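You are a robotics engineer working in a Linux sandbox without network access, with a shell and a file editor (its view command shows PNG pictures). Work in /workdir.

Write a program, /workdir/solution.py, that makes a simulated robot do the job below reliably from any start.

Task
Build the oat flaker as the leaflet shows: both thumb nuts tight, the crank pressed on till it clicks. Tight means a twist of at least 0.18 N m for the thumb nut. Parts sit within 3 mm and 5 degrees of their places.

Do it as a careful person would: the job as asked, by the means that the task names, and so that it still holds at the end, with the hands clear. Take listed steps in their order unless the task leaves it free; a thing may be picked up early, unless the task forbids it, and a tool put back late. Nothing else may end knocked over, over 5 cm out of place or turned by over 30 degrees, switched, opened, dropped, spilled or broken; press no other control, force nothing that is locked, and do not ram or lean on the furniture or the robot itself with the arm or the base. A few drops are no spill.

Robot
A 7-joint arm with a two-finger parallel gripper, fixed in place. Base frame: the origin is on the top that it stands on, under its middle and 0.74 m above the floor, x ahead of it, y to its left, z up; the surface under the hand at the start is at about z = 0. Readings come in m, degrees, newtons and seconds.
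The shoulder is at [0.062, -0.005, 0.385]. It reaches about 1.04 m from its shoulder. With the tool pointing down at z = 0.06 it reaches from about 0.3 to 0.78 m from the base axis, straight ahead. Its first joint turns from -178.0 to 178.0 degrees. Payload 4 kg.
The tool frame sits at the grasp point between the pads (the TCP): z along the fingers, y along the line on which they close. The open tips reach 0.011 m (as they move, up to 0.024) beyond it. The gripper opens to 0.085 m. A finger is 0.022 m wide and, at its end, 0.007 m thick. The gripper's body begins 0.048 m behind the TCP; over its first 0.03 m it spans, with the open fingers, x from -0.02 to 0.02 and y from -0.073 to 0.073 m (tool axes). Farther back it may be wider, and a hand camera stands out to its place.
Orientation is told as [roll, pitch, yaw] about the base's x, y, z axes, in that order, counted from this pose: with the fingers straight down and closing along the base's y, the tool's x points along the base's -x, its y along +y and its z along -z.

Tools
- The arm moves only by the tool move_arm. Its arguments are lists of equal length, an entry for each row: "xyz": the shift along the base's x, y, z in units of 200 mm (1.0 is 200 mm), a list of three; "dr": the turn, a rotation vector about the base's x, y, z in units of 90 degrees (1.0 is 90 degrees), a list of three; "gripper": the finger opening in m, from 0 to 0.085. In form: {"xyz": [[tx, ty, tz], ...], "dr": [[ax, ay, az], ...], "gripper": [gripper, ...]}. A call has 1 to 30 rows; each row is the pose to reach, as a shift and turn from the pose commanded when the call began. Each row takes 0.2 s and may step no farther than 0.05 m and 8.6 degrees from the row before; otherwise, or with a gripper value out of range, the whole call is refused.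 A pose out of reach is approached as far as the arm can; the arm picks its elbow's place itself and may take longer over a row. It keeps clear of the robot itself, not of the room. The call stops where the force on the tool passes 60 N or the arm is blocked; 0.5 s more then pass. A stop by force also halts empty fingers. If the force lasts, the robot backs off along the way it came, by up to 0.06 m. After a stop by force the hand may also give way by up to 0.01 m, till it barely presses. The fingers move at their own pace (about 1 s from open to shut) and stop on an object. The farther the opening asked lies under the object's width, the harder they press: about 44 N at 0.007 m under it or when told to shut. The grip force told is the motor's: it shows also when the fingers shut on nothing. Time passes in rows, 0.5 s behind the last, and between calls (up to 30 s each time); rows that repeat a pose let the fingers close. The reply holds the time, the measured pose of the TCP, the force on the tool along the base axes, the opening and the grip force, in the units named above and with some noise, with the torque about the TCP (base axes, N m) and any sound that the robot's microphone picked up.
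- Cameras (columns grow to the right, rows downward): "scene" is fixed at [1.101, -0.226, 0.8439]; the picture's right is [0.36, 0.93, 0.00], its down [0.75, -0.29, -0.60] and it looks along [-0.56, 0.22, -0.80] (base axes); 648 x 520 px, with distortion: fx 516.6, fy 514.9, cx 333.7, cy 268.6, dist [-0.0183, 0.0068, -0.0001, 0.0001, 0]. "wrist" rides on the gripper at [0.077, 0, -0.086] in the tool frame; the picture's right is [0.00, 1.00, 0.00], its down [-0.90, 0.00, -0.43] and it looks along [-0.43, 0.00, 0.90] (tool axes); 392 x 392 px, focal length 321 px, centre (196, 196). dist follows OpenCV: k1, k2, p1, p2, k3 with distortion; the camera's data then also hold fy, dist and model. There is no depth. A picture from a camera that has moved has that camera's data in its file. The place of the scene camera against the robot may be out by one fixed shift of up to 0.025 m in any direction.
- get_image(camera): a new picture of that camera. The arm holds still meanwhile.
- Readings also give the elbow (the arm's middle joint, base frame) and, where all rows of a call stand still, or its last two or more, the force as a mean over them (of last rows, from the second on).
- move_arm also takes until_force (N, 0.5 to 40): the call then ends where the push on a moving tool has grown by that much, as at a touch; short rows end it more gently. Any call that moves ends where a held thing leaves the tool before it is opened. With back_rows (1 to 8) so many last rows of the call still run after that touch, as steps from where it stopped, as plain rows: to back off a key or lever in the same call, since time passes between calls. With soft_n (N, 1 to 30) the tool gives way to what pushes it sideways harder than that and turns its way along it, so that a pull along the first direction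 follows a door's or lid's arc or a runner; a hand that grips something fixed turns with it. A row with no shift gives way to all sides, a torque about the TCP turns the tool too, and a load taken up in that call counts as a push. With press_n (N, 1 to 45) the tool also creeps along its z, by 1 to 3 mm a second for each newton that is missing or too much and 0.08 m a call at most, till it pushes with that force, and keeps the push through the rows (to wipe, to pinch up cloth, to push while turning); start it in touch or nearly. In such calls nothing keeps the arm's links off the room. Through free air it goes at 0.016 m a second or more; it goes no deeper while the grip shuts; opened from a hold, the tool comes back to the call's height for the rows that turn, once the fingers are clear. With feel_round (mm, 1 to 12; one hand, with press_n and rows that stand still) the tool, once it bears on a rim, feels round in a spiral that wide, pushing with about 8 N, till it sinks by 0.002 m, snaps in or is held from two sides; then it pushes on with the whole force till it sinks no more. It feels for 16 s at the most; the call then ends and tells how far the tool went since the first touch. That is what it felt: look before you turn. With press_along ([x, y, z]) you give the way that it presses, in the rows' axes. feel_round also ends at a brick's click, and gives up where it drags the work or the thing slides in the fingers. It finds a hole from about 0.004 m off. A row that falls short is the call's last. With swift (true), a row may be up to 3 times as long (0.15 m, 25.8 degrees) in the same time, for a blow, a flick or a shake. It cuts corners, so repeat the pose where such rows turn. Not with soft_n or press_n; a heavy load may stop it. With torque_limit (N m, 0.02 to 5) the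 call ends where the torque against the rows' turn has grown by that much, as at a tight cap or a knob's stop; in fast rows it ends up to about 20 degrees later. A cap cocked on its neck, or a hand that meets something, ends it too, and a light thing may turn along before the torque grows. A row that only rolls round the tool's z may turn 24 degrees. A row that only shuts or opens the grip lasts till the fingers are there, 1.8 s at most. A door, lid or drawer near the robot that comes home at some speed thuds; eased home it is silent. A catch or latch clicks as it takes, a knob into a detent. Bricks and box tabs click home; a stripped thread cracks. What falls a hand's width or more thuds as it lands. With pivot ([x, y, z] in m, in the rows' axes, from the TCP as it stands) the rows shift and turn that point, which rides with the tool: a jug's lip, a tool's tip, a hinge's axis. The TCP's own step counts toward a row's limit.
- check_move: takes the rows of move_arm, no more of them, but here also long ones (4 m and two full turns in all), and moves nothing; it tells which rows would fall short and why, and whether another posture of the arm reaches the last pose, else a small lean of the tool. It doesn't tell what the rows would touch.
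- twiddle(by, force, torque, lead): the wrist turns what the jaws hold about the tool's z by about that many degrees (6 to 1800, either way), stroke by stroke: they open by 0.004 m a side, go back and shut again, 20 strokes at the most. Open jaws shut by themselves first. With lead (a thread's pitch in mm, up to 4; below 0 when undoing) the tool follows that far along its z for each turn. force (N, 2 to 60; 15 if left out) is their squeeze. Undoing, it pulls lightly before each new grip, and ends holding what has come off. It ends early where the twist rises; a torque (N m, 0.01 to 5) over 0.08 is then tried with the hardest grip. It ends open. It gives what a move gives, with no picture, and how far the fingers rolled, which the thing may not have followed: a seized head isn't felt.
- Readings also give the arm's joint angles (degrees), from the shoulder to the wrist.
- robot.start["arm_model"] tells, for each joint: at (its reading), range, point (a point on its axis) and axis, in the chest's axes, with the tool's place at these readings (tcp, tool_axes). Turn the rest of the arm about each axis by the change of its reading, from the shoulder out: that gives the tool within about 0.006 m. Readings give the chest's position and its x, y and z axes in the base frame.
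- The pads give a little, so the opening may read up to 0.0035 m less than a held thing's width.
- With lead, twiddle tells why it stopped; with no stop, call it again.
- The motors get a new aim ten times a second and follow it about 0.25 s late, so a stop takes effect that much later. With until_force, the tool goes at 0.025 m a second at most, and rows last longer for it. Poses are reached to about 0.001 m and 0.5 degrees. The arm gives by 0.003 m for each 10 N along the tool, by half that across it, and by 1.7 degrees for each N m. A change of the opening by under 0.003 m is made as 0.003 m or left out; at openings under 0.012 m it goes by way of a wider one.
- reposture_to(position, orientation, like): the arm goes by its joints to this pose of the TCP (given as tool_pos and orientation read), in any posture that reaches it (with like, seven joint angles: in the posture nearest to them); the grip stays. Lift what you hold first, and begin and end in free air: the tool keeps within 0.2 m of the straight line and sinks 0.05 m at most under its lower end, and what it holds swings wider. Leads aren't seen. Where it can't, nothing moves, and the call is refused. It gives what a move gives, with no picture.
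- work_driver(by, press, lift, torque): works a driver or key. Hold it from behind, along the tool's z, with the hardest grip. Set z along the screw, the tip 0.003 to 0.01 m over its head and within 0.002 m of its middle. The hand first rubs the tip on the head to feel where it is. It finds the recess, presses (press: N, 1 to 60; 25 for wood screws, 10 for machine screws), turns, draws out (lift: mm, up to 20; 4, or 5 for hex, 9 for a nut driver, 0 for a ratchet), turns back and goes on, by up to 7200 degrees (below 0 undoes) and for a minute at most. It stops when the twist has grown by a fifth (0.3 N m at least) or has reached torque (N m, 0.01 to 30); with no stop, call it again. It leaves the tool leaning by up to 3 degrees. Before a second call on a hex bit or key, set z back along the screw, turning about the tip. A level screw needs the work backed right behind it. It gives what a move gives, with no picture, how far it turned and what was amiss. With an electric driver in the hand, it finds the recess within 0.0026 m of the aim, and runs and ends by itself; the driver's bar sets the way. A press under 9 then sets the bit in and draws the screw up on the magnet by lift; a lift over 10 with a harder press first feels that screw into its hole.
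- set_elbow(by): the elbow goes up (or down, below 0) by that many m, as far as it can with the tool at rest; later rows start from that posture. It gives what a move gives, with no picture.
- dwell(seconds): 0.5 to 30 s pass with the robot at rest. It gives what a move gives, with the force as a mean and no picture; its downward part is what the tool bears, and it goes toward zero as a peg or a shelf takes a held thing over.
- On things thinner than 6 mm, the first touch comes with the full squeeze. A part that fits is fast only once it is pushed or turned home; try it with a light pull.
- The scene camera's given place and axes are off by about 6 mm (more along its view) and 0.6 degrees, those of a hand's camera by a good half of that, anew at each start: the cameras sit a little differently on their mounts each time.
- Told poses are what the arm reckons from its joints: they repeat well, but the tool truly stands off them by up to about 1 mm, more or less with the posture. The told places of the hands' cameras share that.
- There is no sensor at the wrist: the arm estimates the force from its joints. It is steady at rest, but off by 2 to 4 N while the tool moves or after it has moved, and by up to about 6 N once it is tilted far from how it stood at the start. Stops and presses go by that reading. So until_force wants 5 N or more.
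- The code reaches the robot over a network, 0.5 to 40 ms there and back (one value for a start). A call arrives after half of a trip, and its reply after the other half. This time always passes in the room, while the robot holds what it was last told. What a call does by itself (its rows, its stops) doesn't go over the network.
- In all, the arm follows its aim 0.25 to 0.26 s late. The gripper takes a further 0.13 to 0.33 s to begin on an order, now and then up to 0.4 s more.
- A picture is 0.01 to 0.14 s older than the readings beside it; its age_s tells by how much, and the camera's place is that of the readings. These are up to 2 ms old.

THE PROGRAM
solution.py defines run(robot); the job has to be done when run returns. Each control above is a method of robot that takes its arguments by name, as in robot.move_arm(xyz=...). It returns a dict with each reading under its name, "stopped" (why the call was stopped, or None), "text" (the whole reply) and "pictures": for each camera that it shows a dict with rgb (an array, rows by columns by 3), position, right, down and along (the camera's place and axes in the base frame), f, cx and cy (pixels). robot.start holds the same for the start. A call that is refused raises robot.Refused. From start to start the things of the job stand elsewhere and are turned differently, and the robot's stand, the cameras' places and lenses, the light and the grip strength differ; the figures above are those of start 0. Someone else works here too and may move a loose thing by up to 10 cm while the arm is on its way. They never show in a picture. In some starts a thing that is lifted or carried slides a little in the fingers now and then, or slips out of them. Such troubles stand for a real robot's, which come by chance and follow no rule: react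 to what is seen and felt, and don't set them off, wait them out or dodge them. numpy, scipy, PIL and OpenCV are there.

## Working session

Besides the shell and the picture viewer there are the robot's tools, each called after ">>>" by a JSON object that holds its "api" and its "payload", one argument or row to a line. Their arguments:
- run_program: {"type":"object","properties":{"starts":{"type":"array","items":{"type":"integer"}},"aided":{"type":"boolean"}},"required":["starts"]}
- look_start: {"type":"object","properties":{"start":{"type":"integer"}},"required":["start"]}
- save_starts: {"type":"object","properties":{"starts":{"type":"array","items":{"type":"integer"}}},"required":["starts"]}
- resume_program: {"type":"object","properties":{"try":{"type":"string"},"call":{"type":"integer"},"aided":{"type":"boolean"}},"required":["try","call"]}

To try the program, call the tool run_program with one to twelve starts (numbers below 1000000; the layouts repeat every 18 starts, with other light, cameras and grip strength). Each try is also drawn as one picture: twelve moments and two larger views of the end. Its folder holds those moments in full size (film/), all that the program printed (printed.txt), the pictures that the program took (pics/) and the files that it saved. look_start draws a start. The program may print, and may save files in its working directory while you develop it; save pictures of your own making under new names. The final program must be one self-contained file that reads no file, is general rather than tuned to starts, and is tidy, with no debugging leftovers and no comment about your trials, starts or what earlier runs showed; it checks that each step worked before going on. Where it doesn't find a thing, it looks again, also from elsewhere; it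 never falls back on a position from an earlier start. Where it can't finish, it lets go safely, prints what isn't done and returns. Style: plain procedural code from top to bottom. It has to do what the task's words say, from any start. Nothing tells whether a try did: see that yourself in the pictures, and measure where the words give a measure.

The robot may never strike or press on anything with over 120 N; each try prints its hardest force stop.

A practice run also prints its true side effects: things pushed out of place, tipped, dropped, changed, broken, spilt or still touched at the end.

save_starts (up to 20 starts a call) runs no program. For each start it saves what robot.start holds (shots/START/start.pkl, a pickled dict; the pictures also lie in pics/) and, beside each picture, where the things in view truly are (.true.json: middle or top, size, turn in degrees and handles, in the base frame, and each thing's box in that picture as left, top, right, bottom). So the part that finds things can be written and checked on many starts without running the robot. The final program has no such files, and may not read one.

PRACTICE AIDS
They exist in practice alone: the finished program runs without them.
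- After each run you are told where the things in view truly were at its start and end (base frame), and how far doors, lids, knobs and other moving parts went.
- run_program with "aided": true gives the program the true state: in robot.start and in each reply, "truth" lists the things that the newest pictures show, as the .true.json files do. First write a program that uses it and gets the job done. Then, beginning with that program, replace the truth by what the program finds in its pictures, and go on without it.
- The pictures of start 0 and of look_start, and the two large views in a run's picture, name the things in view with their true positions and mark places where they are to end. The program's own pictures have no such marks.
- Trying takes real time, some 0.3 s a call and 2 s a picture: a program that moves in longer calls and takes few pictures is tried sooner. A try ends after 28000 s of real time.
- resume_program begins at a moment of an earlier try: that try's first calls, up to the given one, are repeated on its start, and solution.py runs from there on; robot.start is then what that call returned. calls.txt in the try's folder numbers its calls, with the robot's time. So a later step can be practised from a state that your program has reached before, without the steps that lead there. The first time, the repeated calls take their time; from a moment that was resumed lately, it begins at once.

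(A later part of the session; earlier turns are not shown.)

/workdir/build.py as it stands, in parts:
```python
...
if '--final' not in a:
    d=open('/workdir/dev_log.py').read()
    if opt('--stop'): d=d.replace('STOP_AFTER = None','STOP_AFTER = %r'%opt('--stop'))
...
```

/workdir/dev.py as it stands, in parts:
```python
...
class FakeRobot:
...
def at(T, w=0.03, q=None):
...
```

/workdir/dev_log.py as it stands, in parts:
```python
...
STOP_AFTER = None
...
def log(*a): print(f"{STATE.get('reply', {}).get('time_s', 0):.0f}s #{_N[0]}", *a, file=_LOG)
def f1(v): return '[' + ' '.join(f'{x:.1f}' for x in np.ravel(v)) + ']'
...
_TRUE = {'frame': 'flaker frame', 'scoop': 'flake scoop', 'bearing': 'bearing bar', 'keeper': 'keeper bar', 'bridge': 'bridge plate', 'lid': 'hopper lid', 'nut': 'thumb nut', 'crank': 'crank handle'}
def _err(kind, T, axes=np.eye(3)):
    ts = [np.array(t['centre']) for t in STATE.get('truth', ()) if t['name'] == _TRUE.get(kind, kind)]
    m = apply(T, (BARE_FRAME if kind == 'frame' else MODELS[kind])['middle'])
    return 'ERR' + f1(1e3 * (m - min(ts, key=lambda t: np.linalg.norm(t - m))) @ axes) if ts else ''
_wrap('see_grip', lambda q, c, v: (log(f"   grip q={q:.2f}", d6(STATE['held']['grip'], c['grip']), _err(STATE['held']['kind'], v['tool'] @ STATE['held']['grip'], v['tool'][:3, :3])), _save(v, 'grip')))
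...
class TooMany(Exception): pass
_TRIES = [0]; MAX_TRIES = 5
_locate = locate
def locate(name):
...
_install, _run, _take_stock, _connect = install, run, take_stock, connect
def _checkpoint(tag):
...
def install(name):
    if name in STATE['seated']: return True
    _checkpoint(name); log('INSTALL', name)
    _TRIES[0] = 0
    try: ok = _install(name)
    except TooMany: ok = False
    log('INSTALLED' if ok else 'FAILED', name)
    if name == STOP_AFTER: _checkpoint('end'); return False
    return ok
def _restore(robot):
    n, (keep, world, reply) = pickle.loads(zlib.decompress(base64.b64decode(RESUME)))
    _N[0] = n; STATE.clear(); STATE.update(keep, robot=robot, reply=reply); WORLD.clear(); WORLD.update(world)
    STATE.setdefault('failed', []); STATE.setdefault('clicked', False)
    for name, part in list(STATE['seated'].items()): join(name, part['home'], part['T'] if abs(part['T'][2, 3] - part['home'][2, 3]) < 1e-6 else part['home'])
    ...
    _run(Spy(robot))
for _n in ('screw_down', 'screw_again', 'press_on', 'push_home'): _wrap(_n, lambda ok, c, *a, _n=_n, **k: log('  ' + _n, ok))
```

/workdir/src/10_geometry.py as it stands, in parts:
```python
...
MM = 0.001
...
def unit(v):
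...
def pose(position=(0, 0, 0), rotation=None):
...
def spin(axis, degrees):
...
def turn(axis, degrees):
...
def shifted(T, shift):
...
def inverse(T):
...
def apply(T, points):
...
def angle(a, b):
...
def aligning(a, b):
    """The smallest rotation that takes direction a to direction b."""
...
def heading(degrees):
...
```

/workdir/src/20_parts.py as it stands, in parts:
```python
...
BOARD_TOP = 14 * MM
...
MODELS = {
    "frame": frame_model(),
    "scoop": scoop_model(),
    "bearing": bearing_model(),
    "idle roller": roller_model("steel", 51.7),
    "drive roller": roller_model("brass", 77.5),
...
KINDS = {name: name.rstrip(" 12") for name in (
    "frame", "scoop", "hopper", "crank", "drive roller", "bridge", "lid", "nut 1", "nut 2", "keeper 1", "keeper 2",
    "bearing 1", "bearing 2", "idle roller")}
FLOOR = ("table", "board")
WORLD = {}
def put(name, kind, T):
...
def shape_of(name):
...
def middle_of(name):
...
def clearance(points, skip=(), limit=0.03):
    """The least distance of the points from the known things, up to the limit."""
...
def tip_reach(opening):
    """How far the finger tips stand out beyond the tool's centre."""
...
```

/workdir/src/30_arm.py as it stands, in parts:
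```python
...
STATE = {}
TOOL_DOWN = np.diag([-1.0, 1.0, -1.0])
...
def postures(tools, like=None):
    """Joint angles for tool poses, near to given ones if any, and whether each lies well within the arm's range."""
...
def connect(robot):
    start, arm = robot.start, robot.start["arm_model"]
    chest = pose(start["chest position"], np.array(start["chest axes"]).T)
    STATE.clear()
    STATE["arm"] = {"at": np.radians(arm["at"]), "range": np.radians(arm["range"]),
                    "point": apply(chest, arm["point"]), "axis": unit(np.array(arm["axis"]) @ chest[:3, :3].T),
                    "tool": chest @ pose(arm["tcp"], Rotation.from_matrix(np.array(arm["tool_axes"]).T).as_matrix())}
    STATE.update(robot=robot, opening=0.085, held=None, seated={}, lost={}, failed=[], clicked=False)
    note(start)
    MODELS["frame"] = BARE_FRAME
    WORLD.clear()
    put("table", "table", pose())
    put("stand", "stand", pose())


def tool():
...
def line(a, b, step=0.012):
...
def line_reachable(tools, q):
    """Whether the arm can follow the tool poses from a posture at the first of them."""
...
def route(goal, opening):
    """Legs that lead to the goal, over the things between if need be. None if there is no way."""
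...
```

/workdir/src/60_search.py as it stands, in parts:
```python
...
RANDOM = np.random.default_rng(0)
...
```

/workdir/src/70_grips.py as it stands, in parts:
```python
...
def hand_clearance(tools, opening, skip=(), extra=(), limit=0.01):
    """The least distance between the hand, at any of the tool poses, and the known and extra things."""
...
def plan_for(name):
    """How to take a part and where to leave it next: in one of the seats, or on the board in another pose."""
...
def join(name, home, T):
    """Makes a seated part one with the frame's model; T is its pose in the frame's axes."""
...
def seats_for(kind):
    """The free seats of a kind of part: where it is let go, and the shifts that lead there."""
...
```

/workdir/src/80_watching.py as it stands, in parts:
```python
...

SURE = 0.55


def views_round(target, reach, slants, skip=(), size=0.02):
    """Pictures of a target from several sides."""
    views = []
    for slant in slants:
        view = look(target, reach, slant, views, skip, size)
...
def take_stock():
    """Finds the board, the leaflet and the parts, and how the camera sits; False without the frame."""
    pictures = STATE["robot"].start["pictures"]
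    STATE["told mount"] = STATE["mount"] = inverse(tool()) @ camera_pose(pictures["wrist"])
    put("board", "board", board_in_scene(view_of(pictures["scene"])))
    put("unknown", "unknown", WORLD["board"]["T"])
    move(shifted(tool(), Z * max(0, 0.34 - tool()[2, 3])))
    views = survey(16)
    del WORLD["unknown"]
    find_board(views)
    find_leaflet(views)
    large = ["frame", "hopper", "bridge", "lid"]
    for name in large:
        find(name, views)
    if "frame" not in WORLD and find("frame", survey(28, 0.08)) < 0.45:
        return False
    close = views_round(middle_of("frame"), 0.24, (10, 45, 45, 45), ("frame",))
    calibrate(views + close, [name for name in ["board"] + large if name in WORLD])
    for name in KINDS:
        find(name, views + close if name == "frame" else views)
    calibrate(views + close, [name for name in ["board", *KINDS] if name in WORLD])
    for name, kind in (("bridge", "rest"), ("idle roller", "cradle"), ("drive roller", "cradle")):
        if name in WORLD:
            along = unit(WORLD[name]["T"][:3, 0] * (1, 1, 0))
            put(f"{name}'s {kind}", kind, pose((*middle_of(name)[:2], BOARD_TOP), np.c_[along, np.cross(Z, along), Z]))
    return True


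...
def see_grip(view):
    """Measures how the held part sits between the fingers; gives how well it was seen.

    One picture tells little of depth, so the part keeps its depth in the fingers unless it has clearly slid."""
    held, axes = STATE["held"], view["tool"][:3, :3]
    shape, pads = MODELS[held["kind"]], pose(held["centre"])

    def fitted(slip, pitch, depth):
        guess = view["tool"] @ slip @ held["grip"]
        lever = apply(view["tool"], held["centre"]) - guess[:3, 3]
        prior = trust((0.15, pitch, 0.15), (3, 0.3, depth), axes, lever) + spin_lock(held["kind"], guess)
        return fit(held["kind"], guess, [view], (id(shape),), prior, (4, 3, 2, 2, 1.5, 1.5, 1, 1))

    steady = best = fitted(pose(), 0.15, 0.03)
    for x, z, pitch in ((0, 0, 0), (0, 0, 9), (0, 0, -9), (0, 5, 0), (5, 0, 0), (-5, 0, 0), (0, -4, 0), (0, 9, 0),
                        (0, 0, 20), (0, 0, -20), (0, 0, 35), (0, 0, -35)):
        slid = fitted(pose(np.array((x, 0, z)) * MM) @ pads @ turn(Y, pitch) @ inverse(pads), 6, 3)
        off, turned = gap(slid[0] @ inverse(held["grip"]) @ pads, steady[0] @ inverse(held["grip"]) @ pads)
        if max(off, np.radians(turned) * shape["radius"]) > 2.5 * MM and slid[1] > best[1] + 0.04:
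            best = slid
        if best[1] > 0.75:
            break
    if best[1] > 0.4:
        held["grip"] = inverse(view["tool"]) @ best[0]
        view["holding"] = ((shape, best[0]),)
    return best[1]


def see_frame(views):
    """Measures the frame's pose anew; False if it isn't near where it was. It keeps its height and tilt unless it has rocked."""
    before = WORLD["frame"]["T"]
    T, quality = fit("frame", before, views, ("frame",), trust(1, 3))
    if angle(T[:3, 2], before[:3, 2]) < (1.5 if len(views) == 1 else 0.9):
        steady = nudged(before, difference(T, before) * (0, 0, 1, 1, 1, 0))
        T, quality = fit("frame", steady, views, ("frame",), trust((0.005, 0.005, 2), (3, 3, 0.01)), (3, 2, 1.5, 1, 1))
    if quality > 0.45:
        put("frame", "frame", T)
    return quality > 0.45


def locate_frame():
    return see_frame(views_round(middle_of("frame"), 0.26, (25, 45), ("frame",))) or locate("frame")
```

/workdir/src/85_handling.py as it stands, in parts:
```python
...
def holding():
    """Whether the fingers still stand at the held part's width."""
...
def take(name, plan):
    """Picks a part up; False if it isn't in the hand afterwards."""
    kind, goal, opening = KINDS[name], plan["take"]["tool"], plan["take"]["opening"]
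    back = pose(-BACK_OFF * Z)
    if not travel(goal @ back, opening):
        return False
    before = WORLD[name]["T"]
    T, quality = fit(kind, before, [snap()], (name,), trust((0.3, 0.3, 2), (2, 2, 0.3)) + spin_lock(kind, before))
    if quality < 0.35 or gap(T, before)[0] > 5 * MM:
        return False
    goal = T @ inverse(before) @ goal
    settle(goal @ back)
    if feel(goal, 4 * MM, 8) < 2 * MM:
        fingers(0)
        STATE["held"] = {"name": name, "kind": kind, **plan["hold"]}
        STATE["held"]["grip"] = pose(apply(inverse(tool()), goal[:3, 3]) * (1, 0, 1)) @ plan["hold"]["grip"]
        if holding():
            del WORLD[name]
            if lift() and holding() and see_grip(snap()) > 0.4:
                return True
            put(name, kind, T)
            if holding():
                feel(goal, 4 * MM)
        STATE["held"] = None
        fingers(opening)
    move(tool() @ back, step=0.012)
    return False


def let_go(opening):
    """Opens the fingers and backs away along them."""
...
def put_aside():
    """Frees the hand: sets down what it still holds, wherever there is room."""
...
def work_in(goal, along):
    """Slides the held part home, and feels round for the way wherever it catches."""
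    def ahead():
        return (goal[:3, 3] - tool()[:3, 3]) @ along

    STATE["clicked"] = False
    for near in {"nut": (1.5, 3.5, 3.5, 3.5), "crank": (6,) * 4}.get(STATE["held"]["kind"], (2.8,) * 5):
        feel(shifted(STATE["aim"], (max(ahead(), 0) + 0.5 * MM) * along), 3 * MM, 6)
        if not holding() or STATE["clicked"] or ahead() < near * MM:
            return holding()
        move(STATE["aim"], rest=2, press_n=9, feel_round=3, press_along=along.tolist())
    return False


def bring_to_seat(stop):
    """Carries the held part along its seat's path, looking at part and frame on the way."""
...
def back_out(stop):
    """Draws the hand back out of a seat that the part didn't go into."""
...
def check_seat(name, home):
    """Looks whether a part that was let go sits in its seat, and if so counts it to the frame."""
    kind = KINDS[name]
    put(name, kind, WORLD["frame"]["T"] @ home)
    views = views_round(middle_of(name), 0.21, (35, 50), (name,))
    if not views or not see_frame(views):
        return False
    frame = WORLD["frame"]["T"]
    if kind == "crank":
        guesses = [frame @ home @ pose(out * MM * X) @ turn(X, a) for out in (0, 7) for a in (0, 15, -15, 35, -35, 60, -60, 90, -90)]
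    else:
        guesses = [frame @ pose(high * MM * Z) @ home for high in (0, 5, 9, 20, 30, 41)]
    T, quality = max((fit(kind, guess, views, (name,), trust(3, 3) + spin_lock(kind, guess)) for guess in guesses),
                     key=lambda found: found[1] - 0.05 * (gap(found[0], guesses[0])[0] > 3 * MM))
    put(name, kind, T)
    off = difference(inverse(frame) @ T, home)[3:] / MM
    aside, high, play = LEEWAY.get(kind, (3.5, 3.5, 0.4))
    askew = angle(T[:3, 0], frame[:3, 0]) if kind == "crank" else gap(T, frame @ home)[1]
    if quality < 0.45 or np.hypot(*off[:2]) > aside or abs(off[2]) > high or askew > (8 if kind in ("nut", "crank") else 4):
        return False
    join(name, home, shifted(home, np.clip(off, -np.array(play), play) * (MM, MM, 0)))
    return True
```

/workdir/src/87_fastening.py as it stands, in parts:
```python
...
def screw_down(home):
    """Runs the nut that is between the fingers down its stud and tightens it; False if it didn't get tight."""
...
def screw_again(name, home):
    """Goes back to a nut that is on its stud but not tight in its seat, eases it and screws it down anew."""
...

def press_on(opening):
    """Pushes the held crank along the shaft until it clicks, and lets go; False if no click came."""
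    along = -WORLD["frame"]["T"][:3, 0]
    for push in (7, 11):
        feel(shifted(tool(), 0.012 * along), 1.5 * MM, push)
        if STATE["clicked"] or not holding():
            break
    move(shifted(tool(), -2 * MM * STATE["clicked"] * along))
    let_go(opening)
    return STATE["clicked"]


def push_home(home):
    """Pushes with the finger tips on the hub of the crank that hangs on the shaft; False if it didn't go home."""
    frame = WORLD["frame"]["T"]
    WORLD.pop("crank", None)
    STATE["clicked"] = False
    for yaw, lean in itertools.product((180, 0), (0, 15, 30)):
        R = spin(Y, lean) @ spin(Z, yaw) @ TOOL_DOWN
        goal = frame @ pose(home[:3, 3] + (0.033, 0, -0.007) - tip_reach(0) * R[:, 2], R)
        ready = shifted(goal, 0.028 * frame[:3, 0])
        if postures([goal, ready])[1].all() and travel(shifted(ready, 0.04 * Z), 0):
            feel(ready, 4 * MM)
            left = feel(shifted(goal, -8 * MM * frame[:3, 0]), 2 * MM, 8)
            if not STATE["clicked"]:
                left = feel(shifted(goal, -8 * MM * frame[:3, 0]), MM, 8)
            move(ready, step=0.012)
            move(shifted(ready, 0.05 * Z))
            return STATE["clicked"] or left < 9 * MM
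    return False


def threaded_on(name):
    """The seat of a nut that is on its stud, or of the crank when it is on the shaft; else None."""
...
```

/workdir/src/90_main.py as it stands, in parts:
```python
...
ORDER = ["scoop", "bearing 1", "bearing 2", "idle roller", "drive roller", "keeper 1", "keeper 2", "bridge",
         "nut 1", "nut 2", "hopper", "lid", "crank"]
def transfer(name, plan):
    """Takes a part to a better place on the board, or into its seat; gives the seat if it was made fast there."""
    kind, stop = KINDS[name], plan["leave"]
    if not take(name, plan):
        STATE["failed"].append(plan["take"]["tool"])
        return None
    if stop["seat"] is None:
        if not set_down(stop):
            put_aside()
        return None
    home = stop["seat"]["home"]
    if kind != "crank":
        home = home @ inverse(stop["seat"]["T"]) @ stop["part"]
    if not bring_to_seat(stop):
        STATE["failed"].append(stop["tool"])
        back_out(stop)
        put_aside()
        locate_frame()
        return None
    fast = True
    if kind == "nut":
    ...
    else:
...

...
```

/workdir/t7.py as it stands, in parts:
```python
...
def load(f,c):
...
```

View /workdir/tmp/a.png

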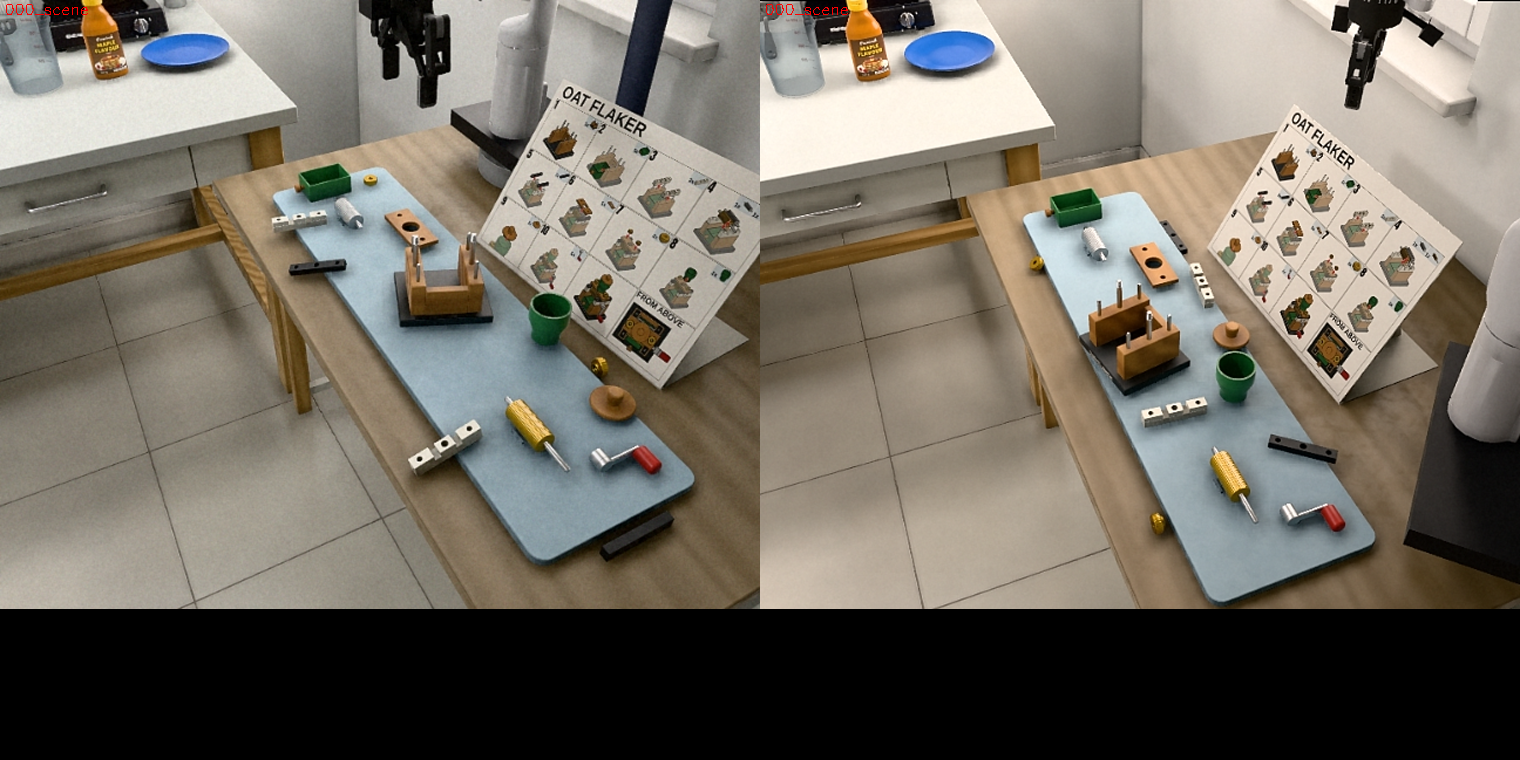

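```bash
cd /workdir && python - <<'E'
def sub(path, old, new):
    s=open(path).read(); assert s.count(old)==1, (path, old, s.count(old)); open(path,'w').write(s.replace(old,new))
# depth bias of a part seen in the hand
sub('src/80_watching.py','''        slid = fitted(pose(np.array((x, 0, z)) * MM) @ pads @ turn(Y, pitch) @ inverse(pads), 6, 3)
''','''        T, quality = fitted(pose(np.array((x, 0, z)) * MM) @ pads @ turn(Y, pitch) @ inverse(pads), 6, 3)
        sight = unit((held["centre"] - STATE["mount"][:3, 3]) * (1, 0, 1))
        slid = shifted(T, axes @ sight * SEEMS_NEARER), quality
''')
sub('src/80_watching.py','''SURE = 0.55
''','''SURE = 0.55
SEEMS_NEARER = 1.5 * MM  # by so much a part in the fingers looks nearer to the camera than it is


class Stuck(Exception):
    """The job can't go on."""
''')
sub('src/80_watching.py','''(1.5 if len(views) == 1 else 0.9):''','''{1: 1.5, 2: 0.9}.get(len(views), 0):''')
sub('src/80_watching.py','''    return see_frame(views_round(middle_of("frame"), 0.26, (25, 45), ("frame",))) or locate("frame")
''','''    if not see_frame(views_round(middle_of("frame"), 0.26, (25, 45), ("frame",))):
        if not locate("frame"):
            raise Stuck("the frame is lost")
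        measure_frame()


def measure_frame():
    return see_frame(views_round(middle_of("frame"), 0.24, (10, 45, 45, 45), ("frame",)))
''')
sub('src/80_watching.py','''and how the camera sits; False without the frame."""''','''and how the camera sits."""''')
sub('src/80_watching.py','''< 0.45:
        return False
    close''','''< 0.45:
        raise Stuck("the frame was not found")
    close''')
sub('src/80_watching.py','''np.c_[along, np.cross(Z, along), Z]))
    return True
''','''np.c_[along, np.cross(Z, along), Z]))
''')
sub('src/85_handling.py','''    put(name, kind, WORLD["frame"]["T"] @ home)
    views = views_round(middle_of(name), 0.21, (35, 50), (name,))
    if not views or not see_frame(views):
        return False
''','''    for last_try in (False, True):
        put(name, kind, WORLD["frame"]["T"] @ home)
        views = views_round(middle_of(name), 0.21, (35, 50), (name,))
        if views and see_frame(views):
            break
        if last_try:
            return False
        locate_frame()
''')
sub('src/85_handling.py','''        if not holding() or STATE["clicked"] or ahead() < near * MM:
            return holding()
''','''        if not holding() or STATE["clicked"] or ahead() < near * MM:
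            return holding() and (STATE["clicked"] or ahead() > -6 * MM)
''')
sub('src/87_fastening.py','''def press_on(opening):
    """Pushes the held crank along the shaft until it clicks, and lets go; False if no click came."""
    along = -WORLD["frame"]["T"][:3, 0]
    for push in (7, 11):
        feel(shifted(tool(), 0.012 * along), 1.5 * MM, push)
        if STATE["clicked"] or not holding():
            break
    move(shifted(tool(), -2 * MM * STATE["clicked"] * along))
    let_go(opening)
    return STATE["clicked"]
''','''def press_on():
    """Pushes the held crank along the shaft until it clicks; False if it isn't even on the shaft.

    After the click the roller is eased back to the middle of its end play."""
    along = -WORLD["frame"]["T"][:3, 0]
    for push in (7, 11):
        feel(shifted(tool(), 9 * MM * along), 1.5 * MM, push)
        if STATE["clicked"]:
            move(shifted(tool(), -2 * MM * along))
            return True
    here = shifted(tool(), -MM * along)
    move(here)
    borne = feel(shifted(here, -6 * MM * Z), 1.5 * MM, 6) > 2 * MM
    move(here)
    return borne and holding()
''')
sub('src/87_fastening.py','''            return STATE["clicked"] or left < 9 * MM''','''            return STATE["clicked"] or 2 * MM < left < 9 * MM''')
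open('src/86_nudging.py','w').write('''

# ---------------------------------------------------------------- pushing things with the finger tips

def tips_at(point, R, opening, towards):
    """The tool pose at which the finger tips, where they stand out farthest in a direction, are at a point."""
    half = opening / 2 + 7.5 * MM
    corners = np.array([(x, y, tip_reach(opening)) for x in (-0.011, 0.011) for y in (-half, half)]) @ R.T
    ahead = corners @ towards
    return pose(point - corners[ahead > ahead.max() - MM].mean(0), R)


def can_follow(tools, opening, skip):
    """Whether the hand can go through the tool poses without touching anything but what is skipped."""
    path = np.concatenate([line(a, b, 0.01) for a, b in zip(tools, tools[1:])])
    q, ok = postures(path[0])
    return ok[0] and line_reachable(path, q[0]) and hand_clearance(path, opening, skip) > 1.5 * MM


def steady_frame():
    """Shoves the frame a little further onto the board if it stands so far over the edge that a push would tip it."""
    frame, board = WORLD["frame"]["T"], WORLD["board"]["T"]
    across = apply(inverse(board), frame[:3, 3])[1]
    inward, over = -np.sign(across) * board[:3, 1], abs(across) - 0.072
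    if over < 0.014:
        return
    side = min((0.07 * X, -0.07 * X, 0.06 * Y, -0.06 * Y), key=lambda side: frame[:3, :3] @ unit(side) @ inward)
    push = -unit(frame[:3, :3] @ side * (1, 1, 0))
    far, skin = min(over / (push @ inward), 0.038 - STATE["shoved"]), apply(frame, MODELS["frame"]["skin"])
    while far > 0 and clearance(skin + np.linspace(0.3, 1, 4)[:, None, None] * far * push, FLOOR + ("frame",)) < 4 * MM:
        far -= 4 * MM
    contact = np.r_[apply(frame, side)[:2], BOARD_TOP + 3 * MM]
    for lean, opening, facing in itertools.product((10, 25, 40), (0.07, 0.03), (-1, 1)) if far > 8 * MM else ():
        R = spin(np.cross(push, Z), lean) @ np.c_[facing * push, facing * np.cross(-Z, push), -Z]
        touch = tips_at(contact, R, opening, push - 0.5 * Z)
        above, ready, end = [shifted(touch, shift) for shift in (0.06 * Z - 0.012 * push, -0.012 * push, far * push)]
        if (can_follow([above, ready, shifted(touch, -4 * MM * push)], opening, ())
                and can_follow([touch, end], opening, ("frame",)) and travel(above, opening)):
            if feel(ready, 4 * MM) < 3 * MM:
                feel(end, 3 * MM, 28)
            moved = max(0, (tool()[:3, 3] - touch[:3, 3]) @ push)
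            move(shifted(tool(), -0.012 * push))
            move(shifted(tool(), 0.06 * Z))
            STATE["shoved"] += max(moved, 0.012)
            put("frame", "frame", pose(frame[:3, 3] + moved * push, aligning(frame[:3, 2], Z) @ frame[:3, :3]))
            if not measure_frame():
                locate_frame()
            return


def drags(name):
    """The shifts that would bring a part into more room without running it into anything, the best first."""
    skin = apply(WORLD[name]["T"], shape_of(name)["skin"])
    skip = (name, "table") + ("board",) * bool(skin[:, 2].min() > BOARD_TOP - 3 * MM)
    least = min(clearance(skin, skip), 2 * MM) - MM
    options = []
    for a, far in itertools.product(range(0, 360, 15), (0.02, 0.04)):
        shift = far * heading(a)
        middle = middle_of(name) + shift
        off_board = (np.abs(apply(inverse(WORLD["board"]["T"]), middle)[:2]) - (0.43, 0.12)).max()
        if clearance(skin + np.linspace(0.25, 1, 4)[:, None, None] * shift, skip) > least:
            merit = clearance(skin + shift, skip) - 0.15 * abs(np.linalg.norm(middle) - 0.52) - 3 * max(0, off_board - 0.04)
            options.append((merit + RANDOM.uniform(0, 3 * MM), shift))
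    return [shift for _, shift in sorted(options, key=lambda option: -option[0])]


def drag(name):
    """Draws a part that no grip reaches into more room, under the shut finger tips; False if it can't be reached."""
    skin, middle = apply(WORLD[name]["T"], shape_of(name)["skin"]), middle_of(name)
    top = skin[np.argmax(skin[:, 2] - 0.4 * np.linalg.norm((skin - middle)[:, :2], axis=1))]
    top = skin[(skin[:, 2] > top[2] - MM) & (np.linalg.norm(skin - top, axis=1) < 0.012)].mean(0)
    leans = [spin(np.cross(middle, Z), tilt) for tilt in (0, 15, 25, 35)]
    for shift, lean, yaw in itertools.product(drags(name)[:8], leans, range(0, 360, 15)):
        touch = tips_at(top + 2.5 * MM * unit(shift), lean @ spin(Z, yaw) @ TOOL_DOWN, 0, -Z)
        above = shifted(touch, 0.05 * Z)
        if (can_follow([above, touch, shifted(touch, shift)], 0, (name,))
                and can_follow([above, shifted(touch, 4 * MM * Z)], 0, ()) and travel(above, 0)):
            feel(shifted(touch, -3 * MM * Z), 3 * MM, 5)
            move(STATE["aim"], rest=3, press_n=8, press_along=(-Z).tolist())
            move(shifted(STATE["aim"], shift), step=3 * MM, press_n=8, press_along=(-Z).tolist())
            move(shifted(tool(), 0.05 * Z), step=0.012)
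            put(name, KINDS[name], shifted(WORLD[name]["T"], 0.8 * shift))
            return True
    return False
''')
sub('src/30_arm.py','failed=[], clicked=False)','failed=[], clicked=False, shoved=0)')
s=open('src/90_main.py').read()
a=s.index('    if not bring_to_seat(stop):')
s=s[:a]+'''    if not bring_to_seat(stop) or kind == "crank" and not press_on():
        STATE["failed"].append(stop["tool"])
        back_out(stop)
        put_aside()
        locate_frame()
        return None
    if kind == "nut":
        fast = screw_down(home)
    else:
        let_go(stop["opening"])
        fast = kind != "crank" or STATE["clicked"] or push_home(home)
    put(name, kind, WORLD["frame"]["T"] @ home)
    return home if fast else None


def install(name):
    """Gets one part from wherever it lies into its seat."""
    for _ in range(14):
        steady_frame()
        if not locate(name):
            raise Stuck(f"the {KINDS[name]} was not found")
        home = threaded_on(name)
        if home is not None:
            fast = push_home(home) if name == "crank" else screw_again(name, home)
        else:
            plan = plan_for(name)
            if plan is None:
                drag(name)
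                continue
            home = transfer(name, plan)
            fast = home is not None
        if fast and check_seat(name, home):
            return
    raise Stuck(f"the {KINDS[name]} could not be brought into its seat")


def run(robot):
    connect(robot)
    try:
        take_stock()
        for name in ORDER:
            install(name)
        print("The oat flaker is built.")
    except (Stuck, robot.Refused) as reason:
        print(f"Stopped: {reason}. Not fitted:", ", ".join(name for name in ORDER if name not in STATE["seated"]))
        if STATE["held"]:
            put_aside()
    feel(shifted(tool(), 0.05 * Z), 5 * MM)
'''
open('src/90_main.py','w').write(s)
sub('src/87_fastening.py','''    WORLD.pop("crank", None)
    STATE["clicked"] = False
''','''    put("crank", "crank", frame @ home)
    STATE["clicked"] = False
''')
d=open('dev_log.py').read()
a=d.index("    try: ok = _install(name)"); b=d.index("def _restore")
d=d[:a]+'''    try: _install(name)
    except (TooMany, Stuck) as e: log('FAILED', name, repr(e)); raise Stuck('dev: ' + repr(e))
    log('INSTALLED', name)
    if name == STOP_AFTER or name == 'crank': _checkpoint('end')
    if name == STOP_AFTER: raise Stuck('dev stop')
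'''+d[b:]
d=d.replace("STATE.setdefault('clicked', False)","STATE.setdefault('clicked', False); STATE.setdefault('shoved', 0)")
d=d.replace("('screw_down', 'screw_again', 'press_on', 'push_home')","('screw_down', 'screw_again', 'press_on', 'push_home', 'drag', 'measure_frame', 'locate_frame')")
d=d.replace("""    return 'ERR' + f1(1e3 * (m - min(ts, key=lambda t: np.linalg.norm(t - m))) @ axes) if ts else ''""",
"""    if not ts: return ''
    t = min((t for t in STATE['truth'] if t['name'] == _TRUE.get(kind, kind)), key=lambda t: np.linalg.norm(t['centre'] - m))
    return 'ERR' + f1(1e3 * (m - t['centre']) @ axes) + f" tilt {angle(T[:3, 0 if kind == 'crank' or 'roller' in kind else 2], Z):.0f}/{t['tilt']}" """)
d=d.replace("MAX_TRIES = 5","MAX_TRIES = 7")
open('dev_log.py','w').write(d)
E
cat > t17.py <<'E'
exec(open('dev.py').read())
def travel(goal,opening=None):
    r=route(goal,opening); print('  travel',f1(1e3*goal[:3,3]),'z',f1(10*goal[:3,2]),'x',f1(10*goal[:3,0]),opening,r is not None)
    if r: at(goal,opening)
    return r is not None
def move(goal,*a,**k): print('  move',f1(1e3*(goal[:3,3]-tool()[:3,3])),k.get('press_n','')); at(goal); return True
def feel(goal,*a): move(goal); return 0
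def measure_frame(): return True
for i in (2,4,6,16,7,5,13):
    connect(FakeRobot(pickle.load(open(f'shots/{i}/start.pkl','rb')))); m,W=pickle.load(open(f'tmp/w{i}.pkl','rb')); WORLD.update(W); t0=time.time()
    print(i); steady_frame()
    if i in (5,13):
        for n in ORDER[:6]:
            home=seats_for(KINDS[n])[0]['home']; join(n,home,home)
        print(drag('keeper 2'),time.time()-t0); p=plan_for('keeper 2'); print(p and (p['cost'],p['transfers']),time.time()-t0)
E
python t17.py
```

```text
2
  travel [625.3 53.6 94.0] z [-1.3 -4.0 -9.1] x [2.7 8.6 -4.2] 0.03 True
  move [0.0 0.0 -60.0] 
  move [-14.1 -44.4 0.0] 
  move [3.6 11.4 0.0] 
  move [0.0 0.0 60.0] 
4
6
16
  travel [413.5 489.8 87.1] z [0.7 -4.2 -9.1] x [-1.6 8.9 -4.2] 0.07 True
  move [0.0 0.0 -60.0] 
  move [6.2 -35.0 0.0] 
  move [-2.1 11.8 0.0] 
  move [0.0 0.0 60.0] 
7
5
  travel [400.8 751.4 92.8] z [2.0 3.7 -9.1] x [-9.8 0.4 -2.0] 0 True
  move [0.0 0.0 -53.0] 
  move [0.0 0.0 0.0] 8
  move [-10.0 17.3 0.0] 8
  move [0.0 0.0 50.0] 
True 0.22353434562683105
(np.float64(28.231395659672394), 2) 27.700639009475708
13
  travel [625.7 -317.3 86.4] z [0.0 0.0 -10.0] x [7.1 -7.1 0.0] 0 True
  move [0.0 0.0 -53.0] 
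  move [0.0 0.0 0.0] 8
  move [-38.6 10.4 0.0] 8
  move [0.0 0.0 50.0] 
True 0.21228432655334473
(np.float64(9.302023690438755), 1) 3.622894048690796
```

```bash
cd /workdir && wc -l src/*.py
```

```text
  220 src/10_geometry.py
  175 src/20_parts.py
  247 src/30_arm.py
  171 src/40_camera.py
  145 src/50_fit.py
  214 src/60_search.py
  316 src/70_grips.py
  148 src/80_watching.py
  166 src/85_handling.py
   84 src/86_nudging.py
   96 src/87_fastening.py
   69 src/90_main.py
 2051 total
```

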